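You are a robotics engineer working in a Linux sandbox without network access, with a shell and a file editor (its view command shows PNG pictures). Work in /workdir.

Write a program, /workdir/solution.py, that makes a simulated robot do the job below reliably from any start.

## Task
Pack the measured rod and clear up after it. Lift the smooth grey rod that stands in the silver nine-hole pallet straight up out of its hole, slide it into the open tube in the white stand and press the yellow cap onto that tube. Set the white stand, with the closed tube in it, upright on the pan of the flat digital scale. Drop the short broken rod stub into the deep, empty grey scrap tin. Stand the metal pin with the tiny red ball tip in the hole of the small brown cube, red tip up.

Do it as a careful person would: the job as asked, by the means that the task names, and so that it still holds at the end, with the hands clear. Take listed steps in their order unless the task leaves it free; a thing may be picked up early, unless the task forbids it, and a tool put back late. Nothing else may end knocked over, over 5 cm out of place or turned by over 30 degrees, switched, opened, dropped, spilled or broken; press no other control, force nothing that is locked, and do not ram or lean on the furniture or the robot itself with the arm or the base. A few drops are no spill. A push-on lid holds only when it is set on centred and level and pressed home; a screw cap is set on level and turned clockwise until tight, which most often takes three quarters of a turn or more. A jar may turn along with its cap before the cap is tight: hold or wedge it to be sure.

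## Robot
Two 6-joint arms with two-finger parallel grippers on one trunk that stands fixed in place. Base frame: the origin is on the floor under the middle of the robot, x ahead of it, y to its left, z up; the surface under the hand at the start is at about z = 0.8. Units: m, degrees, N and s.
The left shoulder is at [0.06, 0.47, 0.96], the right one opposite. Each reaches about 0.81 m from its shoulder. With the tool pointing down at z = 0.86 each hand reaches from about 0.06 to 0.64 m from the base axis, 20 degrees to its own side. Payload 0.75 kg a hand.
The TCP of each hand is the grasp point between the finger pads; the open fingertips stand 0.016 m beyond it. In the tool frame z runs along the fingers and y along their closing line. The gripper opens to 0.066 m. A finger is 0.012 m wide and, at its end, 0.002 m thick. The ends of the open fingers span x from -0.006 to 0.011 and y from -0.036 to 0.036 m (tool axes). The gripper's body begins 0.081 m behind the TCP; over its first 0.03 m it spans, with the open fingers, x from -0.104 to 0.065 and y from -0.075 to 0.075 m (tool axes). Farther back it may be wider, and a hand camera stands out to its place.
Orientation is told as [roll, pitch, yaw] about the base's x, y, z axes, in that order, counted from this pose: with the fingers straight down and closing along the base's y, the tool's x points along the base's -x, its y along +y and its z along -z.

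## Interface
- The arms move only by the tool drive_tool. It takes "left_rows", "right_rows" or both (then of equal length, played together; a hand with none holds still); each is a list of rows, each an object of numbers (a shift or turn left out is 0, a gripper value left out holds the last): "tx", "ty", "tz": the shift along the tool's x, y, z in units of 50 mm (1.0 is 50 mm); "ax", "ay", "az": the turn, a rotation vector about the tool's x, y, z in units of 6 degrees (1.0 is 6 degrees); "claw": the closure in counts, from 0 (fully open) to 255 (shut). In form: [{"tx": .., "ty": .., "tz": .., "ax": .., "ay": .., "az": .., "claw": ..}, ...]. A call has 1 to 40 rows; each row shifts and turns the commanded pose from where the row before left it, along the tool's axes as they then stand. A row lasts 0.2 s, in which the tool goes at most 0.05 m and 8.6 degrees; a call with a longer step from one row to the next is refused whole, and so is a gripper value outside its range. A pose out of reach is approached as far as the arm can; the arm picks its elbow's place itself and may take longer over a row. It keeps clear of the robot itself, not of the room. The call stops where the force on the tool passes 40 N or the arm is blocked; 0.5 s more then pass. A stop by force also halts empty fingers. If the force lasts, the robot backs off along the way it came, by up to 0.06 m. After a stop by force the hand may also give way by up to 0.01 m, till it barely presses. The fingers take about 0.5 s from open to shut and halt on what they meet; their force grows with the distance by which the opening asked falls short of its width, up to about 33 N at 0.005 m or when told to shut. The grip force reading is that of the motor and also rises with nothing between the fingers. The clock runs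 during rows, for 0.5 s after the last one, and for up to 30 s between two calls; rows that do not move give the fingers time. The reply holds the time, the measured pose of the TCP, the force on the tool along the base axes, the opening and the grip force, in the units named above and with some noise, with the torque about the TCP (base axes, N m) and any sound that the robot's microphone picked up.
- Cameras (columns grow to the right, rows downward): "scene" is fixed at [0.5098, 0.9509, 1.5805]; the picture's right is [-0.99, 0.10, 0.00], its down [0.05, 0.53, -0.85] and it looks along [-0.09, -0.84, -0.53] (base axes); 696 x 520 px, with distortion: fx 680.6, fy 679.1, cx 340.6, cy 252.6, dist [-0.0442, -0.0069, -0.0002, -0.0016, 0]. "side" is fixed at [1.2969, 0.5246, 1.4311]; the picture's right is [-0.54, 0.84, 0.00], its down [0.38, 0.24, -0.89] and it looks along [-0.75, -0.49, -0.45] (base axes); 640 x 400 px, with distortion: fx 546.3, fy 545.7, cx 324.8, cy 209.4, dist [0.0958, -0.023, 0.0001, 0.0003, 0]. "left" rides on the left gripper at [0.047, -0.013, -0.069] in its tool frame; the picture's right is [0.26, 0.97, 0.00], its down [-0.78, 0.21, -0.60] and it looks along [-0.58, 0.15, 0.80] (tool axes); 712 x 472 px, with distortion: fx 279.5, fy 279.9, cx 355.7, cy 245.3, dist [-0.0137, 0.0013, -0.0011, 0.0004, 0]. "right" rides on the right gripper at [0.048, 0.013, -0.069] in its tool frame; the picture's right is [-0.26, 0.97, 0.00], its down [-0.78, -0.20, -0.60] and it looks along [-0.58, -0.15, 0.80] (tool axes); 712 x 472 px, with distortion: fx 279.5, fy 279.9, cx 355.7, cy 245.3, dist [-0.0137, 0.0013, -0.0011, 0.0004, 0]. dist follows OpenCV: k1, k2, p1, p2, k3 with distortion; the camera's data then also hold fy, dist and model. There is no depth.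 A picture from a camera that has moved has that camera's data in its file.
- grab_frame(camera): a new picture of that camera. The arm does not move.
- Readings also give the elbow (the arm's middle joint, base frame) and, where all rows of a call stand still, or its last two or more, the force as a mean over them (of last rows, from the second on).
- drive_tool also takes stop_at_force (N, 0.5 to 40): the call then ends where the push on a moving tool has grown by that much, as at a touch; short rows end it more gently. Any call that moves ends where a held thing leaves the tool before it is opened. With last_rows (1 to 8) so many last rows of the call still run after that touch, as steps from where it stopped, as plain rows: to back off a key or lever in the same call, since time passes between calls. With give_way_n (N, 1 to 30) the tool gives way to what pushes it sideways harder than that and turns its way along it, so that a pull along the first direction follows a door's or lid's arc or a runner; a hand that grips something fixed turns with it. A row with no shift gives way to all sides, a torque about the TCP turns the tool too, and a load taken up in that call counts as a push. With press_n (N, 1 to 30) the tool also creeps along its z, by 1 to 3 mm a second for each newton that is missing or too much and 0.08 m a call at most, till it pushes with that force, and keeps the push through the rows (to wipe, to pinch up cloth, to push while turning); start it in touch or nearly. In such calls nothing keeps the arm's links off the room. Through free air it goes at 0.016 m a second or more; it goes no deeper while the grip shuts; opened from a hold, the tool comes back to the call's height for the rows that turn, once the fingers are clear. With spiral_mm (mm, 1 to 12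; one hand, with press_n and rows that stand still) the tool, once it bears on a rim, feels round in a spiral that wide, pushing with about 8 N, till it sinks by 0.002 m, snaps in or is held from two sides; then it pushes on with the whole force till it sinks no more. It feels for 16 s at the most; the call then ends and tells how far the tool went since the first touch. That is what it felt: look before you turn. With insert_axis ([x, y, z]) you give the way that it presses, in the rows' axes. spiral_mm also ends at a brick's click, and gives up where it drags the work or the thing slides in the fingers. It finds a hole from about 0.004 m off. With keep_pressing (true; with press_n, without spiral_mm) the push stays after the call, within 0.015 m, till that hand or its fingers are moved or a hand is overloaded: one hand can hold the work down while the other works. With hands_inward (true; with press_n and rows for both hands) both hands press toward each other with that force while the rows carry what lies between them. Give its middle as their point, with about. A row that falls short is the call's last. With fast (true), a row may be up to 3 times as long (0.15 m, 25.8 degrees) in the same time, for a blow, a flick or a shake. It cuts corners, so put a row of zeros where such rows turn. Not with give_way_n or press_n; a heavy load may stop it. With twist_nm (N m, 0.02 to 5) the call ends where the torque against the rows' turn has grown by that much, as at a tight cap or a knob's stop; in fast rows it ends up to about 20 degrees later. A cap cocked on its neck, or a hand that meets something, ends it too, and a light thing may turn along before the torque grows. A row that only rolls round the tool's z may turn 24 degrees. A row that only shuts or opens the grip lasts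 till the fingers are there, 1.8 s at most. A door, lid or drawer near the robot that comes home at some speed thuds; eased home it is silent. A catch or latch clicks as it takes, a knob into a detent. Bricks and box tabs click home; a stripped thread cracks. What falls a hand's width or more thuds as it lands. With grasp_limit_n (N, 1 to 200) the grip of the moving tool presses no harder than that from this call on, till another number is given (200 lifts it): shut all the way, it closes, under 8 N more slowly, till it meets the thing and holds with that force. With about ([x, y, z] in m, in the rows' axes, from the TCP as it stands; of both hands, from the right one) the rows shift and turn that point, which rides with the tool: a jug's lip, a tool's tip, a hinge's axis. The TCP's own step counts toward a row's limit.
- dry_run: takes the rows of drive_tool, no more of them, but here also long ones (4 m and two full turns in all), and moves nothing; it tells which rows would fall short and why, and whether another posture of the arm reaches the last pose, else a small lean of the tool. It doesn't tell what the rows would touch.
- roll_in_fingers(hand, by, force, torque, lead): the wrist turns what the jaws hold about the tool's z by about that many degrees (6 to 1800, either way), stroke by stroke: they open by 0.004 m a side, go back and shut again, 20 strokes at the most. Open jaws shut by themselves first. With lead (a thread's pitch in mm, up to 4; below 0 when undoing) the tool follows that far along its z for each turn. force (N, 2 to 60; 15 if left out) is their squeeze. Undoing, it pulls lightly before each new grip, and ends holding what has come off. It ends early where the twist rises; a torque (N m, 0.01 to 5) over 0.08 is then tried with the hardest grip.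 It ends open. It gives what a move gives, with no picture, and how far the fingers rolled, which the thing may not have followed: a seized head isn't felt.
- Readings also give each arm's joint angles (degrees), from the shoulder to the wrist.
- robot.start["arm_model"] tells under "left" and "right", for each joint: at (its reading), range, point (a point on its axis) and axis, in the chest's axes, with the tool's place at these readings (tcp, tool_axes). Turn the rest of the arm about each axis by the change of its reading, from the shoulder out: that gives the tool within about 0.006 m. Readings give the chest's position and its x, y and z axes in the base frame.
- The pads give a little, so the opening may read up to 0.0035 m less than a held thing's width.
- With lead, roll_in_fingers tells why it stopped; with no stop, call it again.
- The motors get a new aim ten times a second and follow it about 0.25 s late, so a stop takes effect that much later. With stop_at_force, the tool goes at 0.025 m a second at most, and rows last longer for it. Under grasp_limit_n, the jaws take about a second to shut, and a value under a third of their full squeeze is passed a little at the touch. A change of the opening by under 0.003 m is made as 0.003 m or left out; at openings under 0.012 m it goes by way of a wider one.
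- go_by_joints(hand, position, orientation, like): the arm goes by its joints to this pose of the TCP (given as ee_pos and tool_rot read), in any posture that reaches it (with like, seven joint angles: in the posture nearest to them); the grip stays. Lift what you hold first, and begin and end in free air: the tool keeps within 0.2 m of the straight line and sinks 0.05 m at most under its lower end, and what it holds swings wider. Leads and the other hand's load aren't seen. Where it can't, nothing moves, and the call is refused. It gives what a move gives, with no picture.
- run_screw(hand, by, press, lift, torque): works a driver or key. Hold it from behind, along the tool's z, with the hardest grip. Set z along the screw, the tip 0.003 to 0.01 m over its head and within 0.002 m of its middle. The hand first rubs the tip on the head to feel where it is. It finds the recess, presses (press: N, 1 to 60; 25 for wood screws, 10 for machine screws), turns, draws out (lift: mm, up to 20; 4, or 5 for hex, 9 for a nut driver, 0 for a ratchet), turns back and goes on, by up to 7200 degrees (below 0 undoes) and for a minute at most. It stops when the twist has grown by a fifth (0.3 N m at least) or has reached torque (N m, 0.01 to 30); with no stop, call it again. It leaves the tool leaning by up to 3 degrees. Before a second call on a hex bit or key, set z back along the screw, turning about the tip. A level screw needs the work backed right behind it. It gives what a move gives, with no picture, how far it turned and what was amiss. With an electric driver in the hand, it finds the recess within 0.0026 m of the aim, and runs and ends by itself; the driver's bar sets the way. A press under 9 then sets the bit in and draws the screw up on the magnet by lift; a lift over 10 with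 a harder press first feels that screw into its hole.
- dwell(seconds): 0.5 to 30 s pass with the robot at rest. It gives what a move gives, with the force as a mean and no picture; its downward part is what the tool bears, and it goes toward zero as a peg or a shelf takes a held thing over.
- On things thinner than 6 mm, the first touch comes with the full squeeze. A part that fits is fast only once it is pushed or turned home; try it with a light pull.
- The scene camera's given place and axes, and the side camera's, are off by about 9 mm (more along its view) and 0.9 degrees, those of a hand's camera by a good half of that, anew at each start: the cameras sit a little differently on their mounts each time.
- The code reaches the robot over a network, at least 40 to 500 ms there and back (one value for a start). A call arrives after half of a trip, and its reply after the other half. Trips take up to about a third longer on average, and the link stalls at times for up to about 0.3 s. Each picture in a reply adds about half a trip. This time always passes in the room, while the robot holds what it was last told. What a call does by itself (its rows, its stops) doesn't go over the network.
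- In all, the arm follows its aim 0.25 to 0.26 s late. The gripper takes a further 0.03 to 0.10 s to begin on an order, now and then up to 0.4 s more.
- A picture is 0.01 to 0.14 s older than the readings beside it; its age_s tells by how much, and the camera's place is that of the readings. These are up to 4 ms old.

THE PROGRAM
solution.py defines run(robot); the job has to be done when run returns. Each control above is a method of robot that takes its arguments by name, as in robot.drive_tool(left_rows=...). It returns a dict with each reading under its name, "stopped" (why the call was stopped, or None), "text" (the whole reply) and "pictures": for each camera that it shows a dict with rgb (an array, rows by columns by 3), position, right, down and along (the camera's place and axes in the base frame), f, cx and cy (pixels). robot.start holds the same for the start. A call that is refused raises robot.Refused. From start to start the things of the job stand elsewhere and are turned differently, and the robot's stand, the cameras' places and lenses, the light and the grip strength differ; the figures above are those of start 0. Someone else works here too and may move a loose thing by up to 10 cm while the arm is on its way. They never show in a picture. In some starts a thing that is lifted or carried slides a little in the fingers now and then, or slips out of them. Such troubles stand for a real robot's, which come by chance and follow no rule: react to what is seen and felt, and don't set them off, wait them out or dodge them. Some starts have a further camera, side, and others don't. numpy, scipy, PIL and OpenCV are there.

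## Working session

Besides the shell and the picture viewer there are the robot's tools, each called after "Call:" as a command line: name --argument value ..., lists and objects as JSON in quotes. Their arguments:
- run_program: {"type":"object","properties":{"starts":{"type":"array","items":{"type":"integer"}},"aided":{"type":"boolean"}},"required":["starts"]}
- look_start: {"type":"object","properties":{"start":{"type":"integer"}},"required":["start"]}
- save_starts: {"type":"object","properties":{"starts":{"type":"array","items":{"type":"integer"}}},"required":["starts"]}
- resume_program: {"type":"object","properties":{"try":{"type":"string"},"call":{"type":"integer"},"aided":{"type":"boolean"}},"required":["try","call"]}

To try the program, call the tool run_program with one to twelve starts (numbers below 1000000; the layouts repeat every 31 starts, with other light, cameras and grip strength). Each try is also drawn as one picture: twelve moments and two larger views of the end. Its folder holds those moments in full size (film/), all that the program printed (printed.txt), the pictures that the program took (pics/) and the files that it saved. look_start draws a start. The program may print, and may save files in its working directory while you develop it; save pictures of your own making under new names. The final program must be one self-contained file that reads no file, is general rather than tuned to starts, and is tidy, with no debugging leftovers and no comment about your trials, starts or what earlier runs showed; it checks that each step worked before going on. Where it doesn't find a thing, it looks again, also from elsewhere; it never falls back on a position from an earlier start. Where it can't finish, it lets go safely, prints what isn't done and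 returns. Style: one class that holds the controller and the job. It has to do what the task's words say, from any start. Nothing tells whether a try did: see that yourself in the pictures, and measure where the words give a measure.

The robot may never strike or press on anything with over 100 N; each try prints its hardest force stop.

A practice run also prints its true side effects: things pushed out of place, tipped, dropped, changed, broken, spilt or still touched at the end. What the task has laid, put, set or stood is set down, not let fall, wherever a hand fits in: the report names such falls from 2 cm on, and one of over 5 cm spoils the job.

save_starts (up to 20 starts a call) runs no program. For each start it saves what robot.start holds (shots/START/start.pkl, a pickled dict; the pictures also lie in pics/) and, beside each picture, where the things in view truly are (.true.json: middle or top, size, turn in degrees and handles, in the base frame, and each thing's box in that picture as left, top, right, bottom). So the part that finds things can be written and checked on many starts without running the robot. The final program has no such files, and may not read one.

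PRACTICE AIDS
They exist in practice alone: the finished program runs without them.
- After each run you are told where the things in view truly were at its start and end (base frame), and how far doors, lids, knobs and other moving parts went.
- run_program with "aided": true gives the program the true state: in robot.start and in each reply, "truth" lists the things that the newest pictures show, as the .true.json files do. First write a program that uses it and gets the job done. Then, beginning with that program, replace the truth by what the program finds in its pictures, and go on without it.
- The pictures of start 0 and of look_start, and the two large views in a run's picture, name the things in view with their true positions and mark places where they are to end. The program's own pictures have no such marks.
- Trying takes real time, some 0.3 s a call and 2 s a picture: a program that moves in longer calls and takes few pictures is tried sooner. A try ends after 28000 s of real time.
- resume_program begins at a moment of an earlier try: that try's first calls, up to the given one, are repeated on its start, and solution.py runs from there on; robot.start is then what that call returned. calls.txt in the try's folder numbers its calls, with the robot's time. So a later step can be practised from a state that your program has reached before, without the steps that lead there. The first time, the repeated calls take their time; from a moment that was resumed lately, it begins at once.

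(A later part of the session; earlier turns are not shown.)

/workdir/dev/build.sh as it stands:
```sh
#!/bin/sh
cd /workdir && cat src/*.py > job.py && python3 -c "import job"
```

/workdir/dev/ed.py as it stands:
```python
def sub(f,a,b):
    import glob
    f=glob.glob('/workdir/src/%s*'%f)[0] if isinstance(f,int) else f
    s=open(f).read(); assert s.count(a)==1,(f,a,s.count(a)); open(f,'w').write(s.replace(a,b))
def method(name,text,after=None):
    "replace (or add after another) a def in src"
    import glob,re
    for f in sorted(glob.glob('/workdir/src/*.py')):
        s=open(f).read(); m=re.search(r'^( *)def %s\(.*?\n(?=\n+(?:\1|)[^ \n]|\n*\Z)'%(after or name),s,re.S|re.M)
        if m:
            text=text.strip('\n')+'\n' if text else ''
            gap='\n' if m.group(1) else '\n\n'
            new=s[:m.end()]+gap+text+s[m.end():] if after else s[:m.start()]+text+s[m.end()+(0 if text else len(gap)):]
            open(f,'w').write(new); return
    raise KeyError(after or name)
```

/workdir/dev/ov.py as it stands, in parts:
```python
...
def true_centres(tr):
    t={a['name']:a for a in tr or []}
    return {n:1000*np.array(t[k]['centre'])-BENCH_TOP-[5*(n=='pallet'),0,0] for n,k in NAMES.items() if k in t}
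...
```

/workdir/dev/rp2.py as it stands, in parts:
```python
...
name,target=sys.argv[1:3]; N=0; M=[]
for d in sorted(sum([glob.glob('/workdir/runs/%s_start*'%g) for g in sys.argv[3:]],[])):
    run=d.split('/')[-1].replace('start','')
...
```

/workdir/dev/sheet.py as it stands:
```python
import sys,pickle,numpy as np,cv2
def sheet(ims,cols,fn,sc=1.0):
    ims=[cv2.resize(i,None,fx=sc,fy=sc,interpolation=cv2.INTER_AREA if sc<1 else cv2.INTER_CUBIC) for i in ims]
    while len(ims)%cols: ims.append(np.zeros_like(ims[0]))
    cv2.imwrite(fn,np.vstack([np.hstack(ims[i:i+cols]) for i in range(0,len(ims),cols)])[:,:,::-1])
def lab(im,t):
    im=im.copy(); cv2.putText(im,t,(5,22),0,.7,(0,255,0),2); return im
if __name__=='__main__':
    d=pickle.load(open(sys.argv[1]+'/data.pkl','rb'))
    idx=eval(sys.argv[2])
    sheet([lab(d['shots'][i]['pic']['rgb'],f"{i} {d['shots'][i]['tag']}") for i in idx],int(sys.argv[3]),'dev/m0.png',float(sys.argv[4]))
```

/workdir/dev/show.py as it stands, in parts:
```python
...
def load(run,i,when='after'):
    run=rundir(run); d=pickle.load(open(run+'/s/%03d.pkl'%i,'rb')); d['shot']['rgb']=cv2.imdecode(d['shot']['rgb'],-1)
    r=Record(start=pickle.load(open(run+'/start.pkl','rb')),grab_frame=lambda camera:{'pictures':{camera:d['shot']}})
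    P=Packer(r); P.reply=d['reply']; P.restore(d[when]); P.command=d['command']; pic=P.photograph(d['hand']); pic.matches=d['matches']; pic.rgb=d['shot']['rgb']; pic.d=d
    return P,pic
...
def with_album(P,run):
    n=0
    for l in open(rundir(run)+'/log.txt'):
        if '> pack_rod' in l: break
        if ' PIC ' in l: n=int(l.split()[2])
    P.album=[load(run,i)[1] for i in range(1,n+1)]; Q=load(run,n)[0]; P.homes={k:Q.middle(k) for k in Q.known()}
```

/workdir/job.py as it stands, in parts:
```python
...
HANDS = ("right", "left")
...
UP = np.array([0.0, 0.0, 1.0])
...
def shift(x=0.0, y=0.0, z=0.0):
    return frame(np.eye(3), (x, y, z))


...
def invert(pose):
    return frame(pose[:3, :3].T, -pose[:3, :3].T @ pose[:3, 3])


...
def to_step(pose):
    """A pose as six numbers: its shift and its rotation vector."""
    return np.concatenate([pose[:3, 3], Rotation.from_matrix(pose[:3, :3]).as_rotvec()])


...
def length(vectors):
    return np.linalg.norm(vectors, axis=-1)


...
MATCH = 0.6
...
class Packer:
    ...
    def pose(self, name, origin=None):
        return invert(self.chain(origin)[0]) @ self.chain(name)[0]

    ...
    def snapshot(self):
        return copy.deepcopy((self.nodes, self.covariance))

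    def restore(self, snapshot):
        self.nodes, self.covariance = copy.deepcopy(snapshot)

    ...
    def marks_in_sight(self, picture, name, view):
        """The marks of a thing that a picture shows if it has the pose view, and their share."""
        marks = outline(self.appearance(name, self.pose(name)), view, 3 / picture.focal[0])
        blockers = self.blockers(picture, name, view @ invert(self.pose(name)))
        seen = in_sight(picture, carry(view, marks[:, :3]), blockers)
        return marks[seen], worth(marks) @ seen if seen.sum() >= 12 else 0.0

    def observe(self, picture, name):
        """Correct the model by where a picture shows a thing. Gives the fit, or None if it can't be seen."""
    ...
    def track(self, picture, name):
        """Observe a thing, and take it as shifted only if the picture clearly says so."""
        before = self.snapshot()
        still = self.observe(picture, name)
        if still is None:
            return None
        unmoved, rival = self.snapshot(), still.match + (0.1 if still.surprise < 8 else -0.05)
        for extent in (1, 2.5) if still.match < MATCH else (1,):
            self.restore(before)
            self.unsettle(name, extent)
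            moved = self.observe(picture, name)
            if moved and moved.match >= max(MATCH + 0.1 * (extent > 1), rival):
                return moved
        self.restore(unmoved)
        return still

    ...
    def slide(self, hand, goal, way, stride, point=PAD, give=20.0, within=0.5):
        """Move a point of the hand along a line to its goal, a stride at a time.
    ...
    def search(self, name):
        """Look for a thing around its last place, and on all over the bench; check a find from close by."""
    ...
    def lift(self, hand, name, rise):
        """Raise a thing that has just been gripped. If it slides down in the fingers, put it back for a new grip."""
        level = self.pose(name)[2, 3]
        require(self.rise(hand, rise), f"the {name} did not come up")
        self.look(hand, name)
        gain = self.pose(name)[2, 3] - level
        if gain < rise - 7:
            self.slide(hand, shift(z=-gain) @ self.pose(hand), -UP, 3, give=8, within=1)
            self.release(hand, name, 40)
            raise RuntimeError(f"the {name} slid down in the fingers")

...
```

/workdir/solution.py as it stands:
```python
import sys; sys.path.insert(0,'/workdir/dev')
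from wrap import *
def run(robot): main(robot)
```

View /workdir/dev/m0.png

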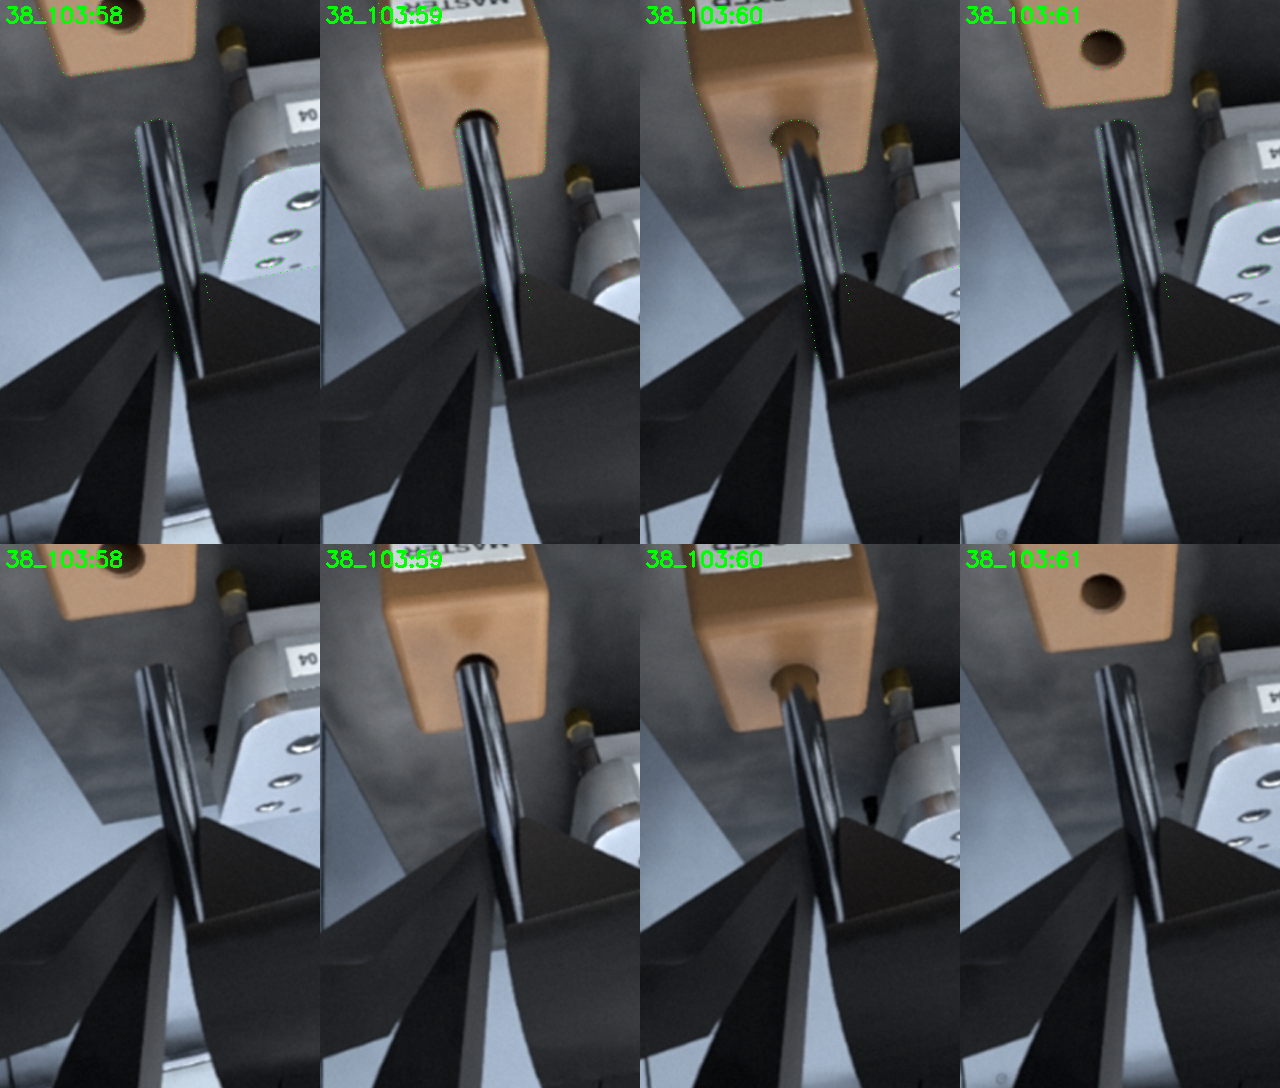

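```bash
cd /workdir/dev; cat > t.py <<'E'
from show import *
import re
for d in sorted(sum([glob.glob('/workdir/runs/%s_start*'%g) for g in sys.argv[1:]],[])):
    run=d.split('/')[-1].replace('start',''); last={}
    for l in open(d+'/log.txt'):
        m=re.search(r'PIC (\d+) .*\| (\w+) in hand \[(.*?)\]',l)
        if '> pick' in l: last={}
        if not m: continue
        i,name,v=int(m[1]),m[2],np.array(m[3].split(),float)
        if name in last and length(v-last[name])>1.5 and name in('pin','rod','cap'):
            P,p=load(run,i,'before'); S=P.snapshot(); V=P.pose(name,p.camera); marks=P.marks_in_sight(p,name,V)[0]
            st=P.observe(p,name); P.restore(S); mv=P.track(p,name)
            if st and mv.match!=st.match:
                px=np.abs(lay(p,marks,V)[2]@to_step(invert(V)@mv.view)); tr=true_centres(p.d['truth'])
                print(run,i,name,'still %.2f!%.0f moved %.2f px max %.1f rms %.1f mm %.1f'%(st.match,st.surprise,mv.match,px.max(),np.sqrt((px**2).mean()),length((V-mv.view)[:3,3])),(v-last[name]).round(1))
        last[name]=v
E
./py t.py 032 033 038
```

```text
032_44 33 rod still 0.68!4 moved 0.95 px max 5.8 rms 2.0 mm 4.3 [ 3.3  0.  -2.3]
032_69 22 rod still 0.44!1 moved 0.79 px max 76.2 rms 18.4 mm 23.0 [17.8 -0.1 14.6]
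032_69 43 rod still 0.56!1 moved 0.80 px max 1.7 rms 0.8 mm 6.2 [ 3.2  0.6 -4.7]
033_65 22 rod still 0.45!0 moved 0.80 px max 9.0 rms 1.9 mm 6.5 [3.  0.2 6.2]
033_65 23 rod still 0.49!0 moved 0.73 px max 8.1 rms 1.6 mm 5.4 [2.8 0.  5.1]
033_65 25 rod still 0.46!0 moved 0.70 px max 20.7 rms 4.1 mm 10.3 [ -7.5  -0.4 -10.4]
033_65 35 cap still 0.83!34 moved 0.84 px max 9.6 rms 5.6 mm 2.2 [1.7 0.  1.2]
033_65 62 pin still 0.47!0 moved 0.83 px max 6.6 rms 1.6 mm 2.2 [-2.  0. -1.]
033_66 33 cap still 0.84!31 moved 0.84 px max 5.5 rms 3.0 mm 2.6 [0.1 0.1 2.5]
033_71 22 rod still 0.53!1 moved 0.74 px max 9.4 rms 1.9 mm 5.6 [3.2 0.1 5.3]
033_71 23 rod still 0.42!0 moved 0.78 px max 11.3 rms 2.2 mm 6.8 [4.  0.  6.3]
033_71 25 rod still 0.38!0 moved 0.71 px max 22.7 rms 4.4 mm 14.7 [ -8.4   0.  -13. ]
033_72 68 pin still 0.74!0 moved 0.86 px max 4.0 rms 0.9 mm 1.5 [ 1.2  0.1 -1.1]
033_73 22 rod still 0.31!1 moved 0.90 px max 42.3 rms 14.6 mm 13.5 [ 4.2  0.  12.6]
033_73 59 pin still 0.53!1 moved 0.81 px max 5.0 rms 1.3 mm 3.6 [-1.9  0.1  3.1]
033_75 22 rod still 0.35!0 moved 0.89 px max 37.1 rms 14.0 mm 11.5 [ 5.1  0.  10.4]
038_103 22 rod still 0.62!0 moved 0.77 px max 9.9 rms 2.2 mm 4.6 [ 4.4  0.2 -1.1]
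038_103 23 rod still 0.55!0 moved 0.81 px max 10.4 rms 2.2 mm 4.6 [-4.1 -0.3  0.9]
038_103 59 pin still 0.67!0 moved 0.89 px max 7.9 rms 2.4 mm 7.6 [1.1 0.  8. ]
038_103 61 pin still 0.47!0 moved 0.84 px max 6.9 rms 1.8 mm 4.1 [-2.6 -0.1 -1.1]
038_103 62 pin still 0.73!1 moved 0.93 px max 4.3 rms 1.1 mm 2.5 [ 1.1 -0.1  2.2]
038_103 64 pin still 0.58!0 moved 0.77 px max 3.6 rms 1.2 mm 1.4 [-1.3 -0.1 -0.8]
038_103 72 pin still 0.64!1 moved 0.88 px max 3.1 rms 0.8 mm 1.7 [0.8 0.  1.6]
038_103 82 pin still 0.47!0 moved 0.70 px max 2.5 rms 1.3 mm 3.9 [-1.3  0.   4.2]
038_94 22 rod still 0.34!1 moved 0.85 px max 65.9 rms 24.3 mm 18.9 [ 5.9 -0.2 17.4]
038_96 33 cap still 0.20!4 moved 0.91 px max 23.5 rms 13.3 mm 6.7 [3.1 0.1 6.1]
038_98 23 rod still 0.61!5 moved 0.90 px max 4.7 rms 1.5 mm 2.1 [-0.7 -0.1  1.9]
```

```bash
cd /workdir/dev; ./py - <<'E'
from ed import *
sub(40,'''        if still is None:
            return None
        unmoved,''','''        if still is None or self.nodes[name].parent in HANDS and still.match >= MATCH and still.surprise < 8:
            return still
        unmoved,''')
E
./build.sh; ./py rp2.py pin cube 033 038 | cut -c1-260; ./py show.py "33_71:21,22,23,24,25" 5 1.25 240,0,440,400
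```

```text
033_65 60:0.84 39.5 56.2 a45 h29 | 61:0.84 39.5 56.2 a45 h38 | *62:0.83 37.4 55.1 a44 h41 | 63:0.92 37.5 55.3 a44 h10 | 64:0.67 37.5 55.3 a44 h-12
033_73 57:0.79 36.8 41.7 a54 h29 | 58:0.74 36.7 41.7 a54 h38 | *59:0.81 34.8 44.8 a50 h36 | 60:0.76 34.7 44.9 a50 h10 | 61:0.77 34.7 44.9 a50 h-12
033_75 56:0.86 39.4 53.4 a44 h29 | 57:0.83 39.4 53.5 a44 h39 | *58:0.70 33.3 59.6 a37 h33 | 59:0.71 33.4 59.5 a37 h6 | 60:0.78 33.4 59.6 a37 h-11
038_103 80:0.83 26.7 38.9 a35 h-40 | 81:0.84 26.6 38.9 a35 h-31 | *82:0.66 25.2 43.1 a32 h30 | 83:0.87 25.4 43.0 a32 h10 | 84:-1.00 25.4 43.0 a32 h-12
129 pics; match pct [0.51 0.63 0.74]
```

View /workdir/dev/m0.png

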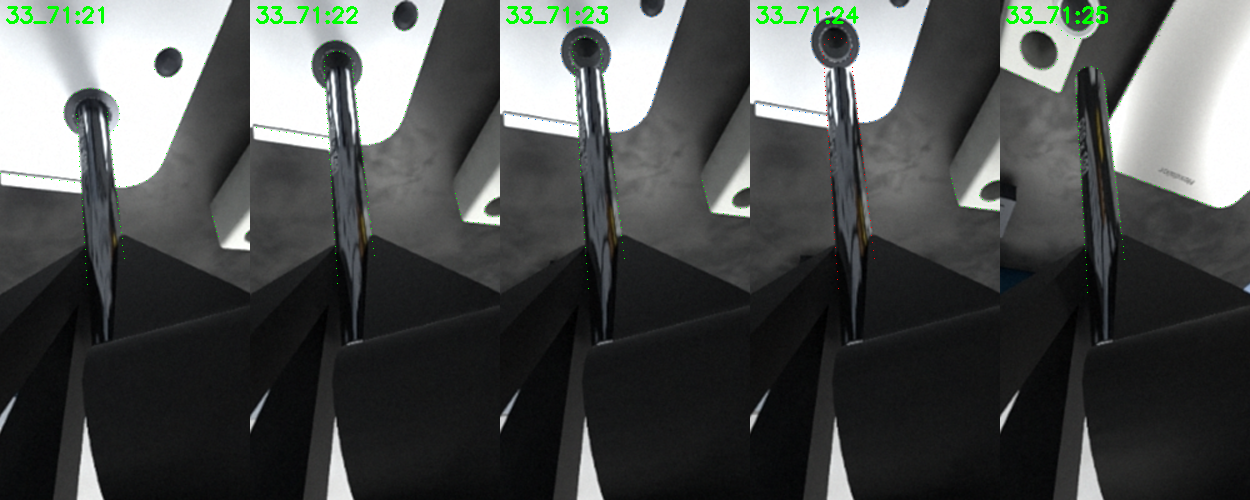

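```bash
cd /workdir/dev; ./py - <<'E'
from ed import *
sub(60,'''        if gain < rise - 7:
            self.slide(hand, shift(z=-gain) @ self.pose(hand), -UP, 3, give=8, within=1)
''','''        if gain < rise - 7 and self.slide(hand, shift(z=-gain) @ self.pose(hand), -UP, 3, give=20, within=1) < 12:
''')
E
./build.sh; cat capx.py | head -30; W=150 ./lg 38_95 116 234 | grep -v '> slide\|JOINTS' | cut -c1-128 | head -75
```

```text
"cap entry experiments"
from wrap import *
def trial(s,hand,aim,label,route):
    name,target,rim='cap','tube',TUBE_TOP
    way=unit(aim(rim)[:3,:3]@(s.foot(name)-s.nodes[hand+' camera'].pose[:3,3])*[1,1,0]); A=np.array([way,np.cross(UP,way),UP]); out=[]
    at=lambda past,over,tip:aim(rim+over,past*way,np.cross(UP,way)*tip*DEG)
    height=lambda:s.pose(name)[2,3]-rim
    def note():
        v=A@(s.pose(name)[:3,3]-s.top(target)); T={x['name']:x for x in s.reply.get('truth') or []}
        out.append('%.1f,%.1f(%.0f/%s s%.1f)'%(v[0],v[2],(A@s.pose(name)[:3,2])[0]/DEG,T.get(NAMES[target],{}).get('tilt','?'),v[1]))
    tip=route[0][2]; s.snapped=False
    s.steer(hand,at(-1,21,tip),s.foot(name),1.5); last=(-1.5,12,tip)
    s.slide(hand,at(*last),-UP,3,s.foot(name),within=1.5); s.look(hand,target,name)
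    for k,p in enumerate(route):
        if s.snapped: break
        if p[2]!=last[2]: s.glide(hand,at(*p),stride=1)
        else: s.slide(hand,at(*p),direction(at(*last),at(*p)),1.5,s.foot(name),give=4,within=0.7)
        last=p
        if k: note()
    h=height(); s.say('RESULT',label,'+' if h<-2.6 else '-',*out)
    if s.snapped: return False
    s.rise(hand,20-h); p=s.look(hand,target,name)
    return not s.snapped and p.fits['tube'].match>.5
def series(s,hand,V,n):
    aim=s.aiming(hand,'cap',s.round_goals('cap',TUBE_TOP))
    for k in range(n):
        for label,route in V.items():
            if not trial(s,hand,aim,label,route): return s.say('RESULT ended')
H=[(-4.5,6,-16),(-2,1.5,-16)]
V=dict(A=H+[(2,.5,-16),(2.5,.2,-6),(5,-3,-6),(5,-4,0)],
116 . r 1 [390.6 -176.2 21.7] lag [0.3 -0.4 -5.6] gap 48.0 Fz 4 miss [1.6 0.8 0.6] rot [-0.6 -0.3 -0.3] 
116 < slide -0.6 
117 . r 0 [390.7 -175.9 21.2] lag [0.2 -0.7 -5.1] gap 23.0 Fz 4 
118 PIC 32 r cap 0.84 | cap in hand [5.3 0.1 20.0] ax [14.3 -0.7]
118 > lift right cap 5
119 . r 1 [390.1 -175.8 22.8] lag [4.2 3.4 14.6] gap 23.0 Fz -9 miss [0.3 -0.5 5.4] rot [-0.2 -0.1 0.0] 
120 . r 3 [390.6 -175.3 28.2] lag [3.9 3.0 13.5] gap 23.0 Fz -10 miss [-0.4 -0.4 0.0] rot [-0.2 -0.2 0.1] 
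120 < slide 0.0 
121 PIC 33 r cap 0.85 | cap in hand [5.4 0.1 19.9] ax [14.2 -0.7]
121 < pick right 
122 . r 26 [519.0 -191.8 153.9] lag [1.4 -3.2 -6.0] gap 23.0 Fz 7 
123 PIC 34 r scale 0.95 rod 0.86 stand 1.00 tube 0.89 cap 0.84 | cap in hand [5.6 0.2 19.6] ax [14.1 -0.7]
123 > enter right cap
123 > steer right 1.5
124 . r 4 [514.8 -198.6 139.5] lag [0.1 0.0 12.6] gap 23.0 Fz -0 miss [0.8 1.5 -0.5] rot [-0.1 0.0 -0.3] 
125 . r 1 [514.9 -197.5 139.1] lag [1.8 1.6 -2.8] gap 23.0 Fz -1 miss [0.1 0.6 -0.2] rot [-0.1 0.2 0.0] 
126 . r 1 [514.6 -196.5 137.0] lag [-0.3 -0.9 -8.0] gap 23.0 Fz 6 miss [-0.7 -0.3 -11.1] rot [-0.1 0.2 0.3] 
127 . r 2 [514.0 -196.9 133.4] lag [0.2 -0.8 -7.4] gap 23.0 Fz 6 miss [0.1 -0.3 -7.5] rot [-0.2 0.2 0.3] 
128 . r 2 [513.7 -197.1 130.0] lag [0.7 -0.7 -7.0] gap 23.0 Fz 6 miss [0.4 -0.3 -4.1] rot [-0.1 0.2 0.4] 
129 . r 2 [514.3 -196.7 127.7] lag [0.4 -1.2 -7.7] gap 23.0 Fz 7 miss [-0.3 -0.3 -1.8] rot [-0.2 0.2 0.3] 
130 . r 1 [514.3 -196.4 126.6] lag [0.3 -1.8 -8.1] gap 23.0 Fz 7 miss [-0.5 -0.5 -0.7] rot [-0.2 0.3 0.4] 
130 < slide 0.7 
131 PIC 35 r scale 0.94 stand 1.00 tube 0.92 cap 0.85 | cap in hand [5.6 0.2 19.6] ax [14.1 -0.7]
132 . r 1 [513.1 -197.0 123.8] lag [0.6 -1.2 -6.1] gap 23.0 Fz 4 miss [-2.1 -0.3 -3.8] rot [-0.3 0.1 0.4] 
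133 . r 1 [513.1 -197.1 122.9] lag [0.1 -1.8 -6.5] gap 23.0 Fz 6 miss [-2.0 -0.3 -2.9] rot [-0.3 0.2 0.3] 
134 . r 1 [511.7 -197.7 120.3] lag [0.8 -1.8 -5.2] gap 23.0 Fz 6 miss [-0.5 -0.4 -0.4] rot [-0.3 0.1 0.3] 
134 < slide 0.5 
135 . r 1 [512.1 -197.8 118.6] lag [1.9 -1.1 -6.2] gap 23.0 Fz 4 miss [1.3 -0.3 -3.7] rot [-0.3 -0.0 0.4] 
136 . r 1 [512.7 -197.4 116.1] lag [1.7 -1.4 -5.0] gap 23.0 Fz 4 miss [0.5 -0.4 -1.1] rot [-0.2 -0.0 0.4] 
137 . r 1 [513.1 -197.4 115.2] lag [1.8 -1.5 -5.0] gap 23.0 Fz 4 miss [0.1 -0.3 -0.2] rot [-0.2 -0.0 0.3] 
137 < slide 0.3 
138 . r 1 [514.3 -196.6 113.4] lag [3.2 -1.2 -2.1] gap 23.0 Fz -1 miss [2.7 -0.6 -0.2] rot [-0.3 -0.1 0.4] 
139 . r 1 [516.3 -195.8 113.2] lag [2.7 -1.5 -2.0] gap 23.0 Fz -0 miss [0.5 -0.3 -0.0] rot [-0.3 -0.0 0.4] 
139 < slide 0.5 
140 . r 5 [519.2 -193.5 114.1] lag [3.7 -2.2 -3.3] gap 23.0 Fz -1 
141 . r 1 [520.8 -192.8 113.9] lag [3.9 -2.0 -3.9] gap 23.0 Fz 0 miss [-0.1 -1.2 -2.7] rot [0.2 0.4 0.1] 
142 . r 1 [521.9 -192.7 113.7] lag [3.3 -2.6 -5.5] gap 23.0 Fz 2 miss [-1.1 -0.7 -2.6] rot [0.1 0.5 0.0] 
143 . r 1 [522.2 -192.6 113.8] lag [2.8 -3.1 -7.2] gap 23.0 Fz 5 miss [-1.4 -0.6 -2.6] rot [0.2 0.5 -0.1] 
144 . r 1 [522.6 -192.5 113.5] lag [2.1 -3.8 -8.7] gap 23.0 Fz 7 miss [-1.8 -0.5 -2.4] rot [0.1 0.6 -0.2] 
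145 . r 1 [523.4 -192.0 113.3] lag [0.9 -5.0 -10.2] gap 23.0 Fz 10 miss [-2.8 -0.6 -2.2] rot [0.3 1.0 -0.1] 
145 < slide -0.1 
146 . r 4 [525.5 -190.7 114.0] lag [2.4 -5.2 -10.9] gap 23.0 Fz 4 
147 . r 1 [526.7 -190.2 113.7] lag [2.8 -4.8 -11.8] gap 23.0 Fz 5 miss [-2.3 -0.8 -4.6] rot [0.2 0.7 -0.0] 
148 . r 2 [526.9 -190.1 113.7] lag [1.6 -6.1 -14.0] gap 23.0 Fz 12 miss [-2.6 -0.8 -4.6] rot [0.2 0.7 -0.0] 
149 . r 2 [527.5 -189.6 113.5] lag [-0.1 -7.7 -16.0] gap 23.0 Fz 16 miss [-3.5 -1.0 -4.4] rot [0.3 1.0 -0.1] 
150 . r 2 [527.1 -189.8 113.4] lag [-1.0 -9.0 -18.3] gap 23.0 Fz 17 miss [-3.1 -1.1 -4.3] rot [0.3 1.5 -0.1] 
151 . r 2 [526.4 -190.4 113.4] lag [-1.5 -9.9 -20.6] gap 23.0 Fz 18 miss [-2.4 -0.9 -4.3] rot [0.1 2.0 -0.3] 
152 . r 2 [526.2 -190.7 113.4] lag [-2.3 -10.7 -22.8] gap 23.0 Fz 20 miss [-2.2 -0.8 -4.3] rot [0.1 2.2 -0.3] 
152 < slide 3.3 
153 PIC 36 r scale 1.00 stand 1.00 tube 0.60!24 cap 0.81 | cap in hand [5.6 0.2 19.6] ax [14.1 -0.6]
154 . r 1 [525.9 -192.6 113.6] lag [1.0 -7.7 -4.4] gap 23.0 Fz 6 miss [0.9 1.0 27.9] rot [0.0 0.0 -0.0] 
155 . r 4 [523.7 -195.3 114.7] lag [3.3 -4.2 1.7] gap 23.0 Fz -2 miss [4.3 2.3 26.9] rot [-0.1 -1.1 -0.1] 
156 . r 4 [525.1 -195.4 121.6] lag [3.3 -1.7 1.8] gap 23.0 Fz -4 miss [3.1 3.1 20.0] rot [-0.3 -1.3 -0.0] 
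157 . r 4 [526.6 -194.8 127.7] lag [2.4 0.1 2.7] gap 23.0 Fz -5 miss [1.5 3.3 13.9] rot [-0.3 -1.4 -0.1] 
158 . r 4 [526.0 -193.2 132.9] lag [2.9 0.6 4.5] gap 23.0 Fz -5 miss [1.3 1.6 8.7] rot [-0.3 -1.6 -0.3] 
159 . r 4 [526.6 -191.7 139.6] lag [2.3 0.3 4.8] gap 23.0 Fz -6 miss [-0.1 0.6 2.0] rot [-0.3 -1.6 -0.2] 
159 < slide 2.0 
160 PIC 37 r scale 1.00 rod 0.52 stand 1.00 tube 0.94 cap 0.86 | cap in hand [5.6 0.2 19.6] ax [14.1 -0.6]
160 < enter False cpu 1.7
160 > enter right cap
160 > steer right 1.5
161 . r 4 [516.6 -196.9 132.6] lag [-0.5 -0.7 8.4] gap 23.0 Fz 1 miss [-0.5 0.3 6.4] rot [-0.2 -0.8 -0.1] 
162 . r 1 [514.8 -196.2 135.1] lag [1.4 -3.6 12.3] gap 23.0 Fz -1 miss [0.6 -1.5 3.9] rot [0.5 -0.3 0.3] 
163 . r 1 [517.0 -197.5 140.6] lag [1.3 -1.4 13.7] gap 23.0 Fz -2 miss [-0.9 1.0 -1.7] rot [-0.2 0.3 0.2] 
164 . r 1 [516.4 -197.4 140.0] lag [-1.0 -1.0 -1.8] gap 23.0 Fz 4 miss [-0.4 0.5 -1.1] rot [-0.3 0.2 -0.6] 
165 . r 1 [514.4 -196.8 135.8] lag [-0.1 -2.1 -7.6] gap 23.0 Fz 6 miss [0.5 -1.0 -9.9] rot [0.1 0.2 -0.2] 
166 . r 2 [514.6 -196.4 132.0] lag [0.4 -2.8 -6.8] gap 23.0 Fz 6 miss [0.2 -1.3 -6.1] rot [0.2 0.2 -0.2] 
167 . r 2 [514.1 -197.1 128.8] lag [1.3 -2.6 -6.6] gap 23.0 Fz 6 miss [0.9 -0.9 -2.9] rot [0.2 0.2 -0.1] 
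168 . r 2 [514.7 -197.0 127.5] lag [1.5 -3.0 -7.7] gap 23.0 Fz 6 miss [0.4 -0.7 -1.6] rot [0.1 0.2 -0.1] 
169 . r 1 [515.0 -197.3 125.7] lag [1.6 -2.9 -7.1] gap 23.0 Fz 6 miss [0.4 -0.3 0.2] rot [0.1 0.1 -0.1] 
169 < slide -0.2 
170 PIC 38 r scale 1.00 stand 1.00 tube 0.88 cap 0.85 | cap in hand [5.6 0.2 19.5] ax [14.1 -0.6]
171 . r 1 [514.3 -197.9 124.8] lag [0.9 -2.6 -7.1] gap 23.0 Fz 5 miss [-1.7 0.2 -5.0] rot [0.3 0.3 -0.2] 
172 . r 1 [514.5 -197.9 124.5] lag [0.4 -2.7 -8.3] gap 23.0 Fz 6 miss [-1.9 0.4 -4.6] rot [0.2 0.4 -0.3] 
173 . r 1 [513.8 -198.2 122.1] lag [0.7 -2.6 -7.4] gap 23.0 Fz 6 miss [-1.1 0.3 -2.3] rot [0.2 0.4 -0.3] 
```

```bash
cd /workdir; ls; wc -l job.py solution.py; awk 'length>120' job.py | head; python3 -m pyflakes job.py 2>/dev/null | head; cat dev/build.sh
```

```text
__pycache__
dev
job.py
pics
runs
shots
solution.py
src
start0
 1802 job.py
    3 solution.py
 1805 total
#!/bin/sh
cd /workdir && cat src/*.py > job.py && python3 -c "import job"
```

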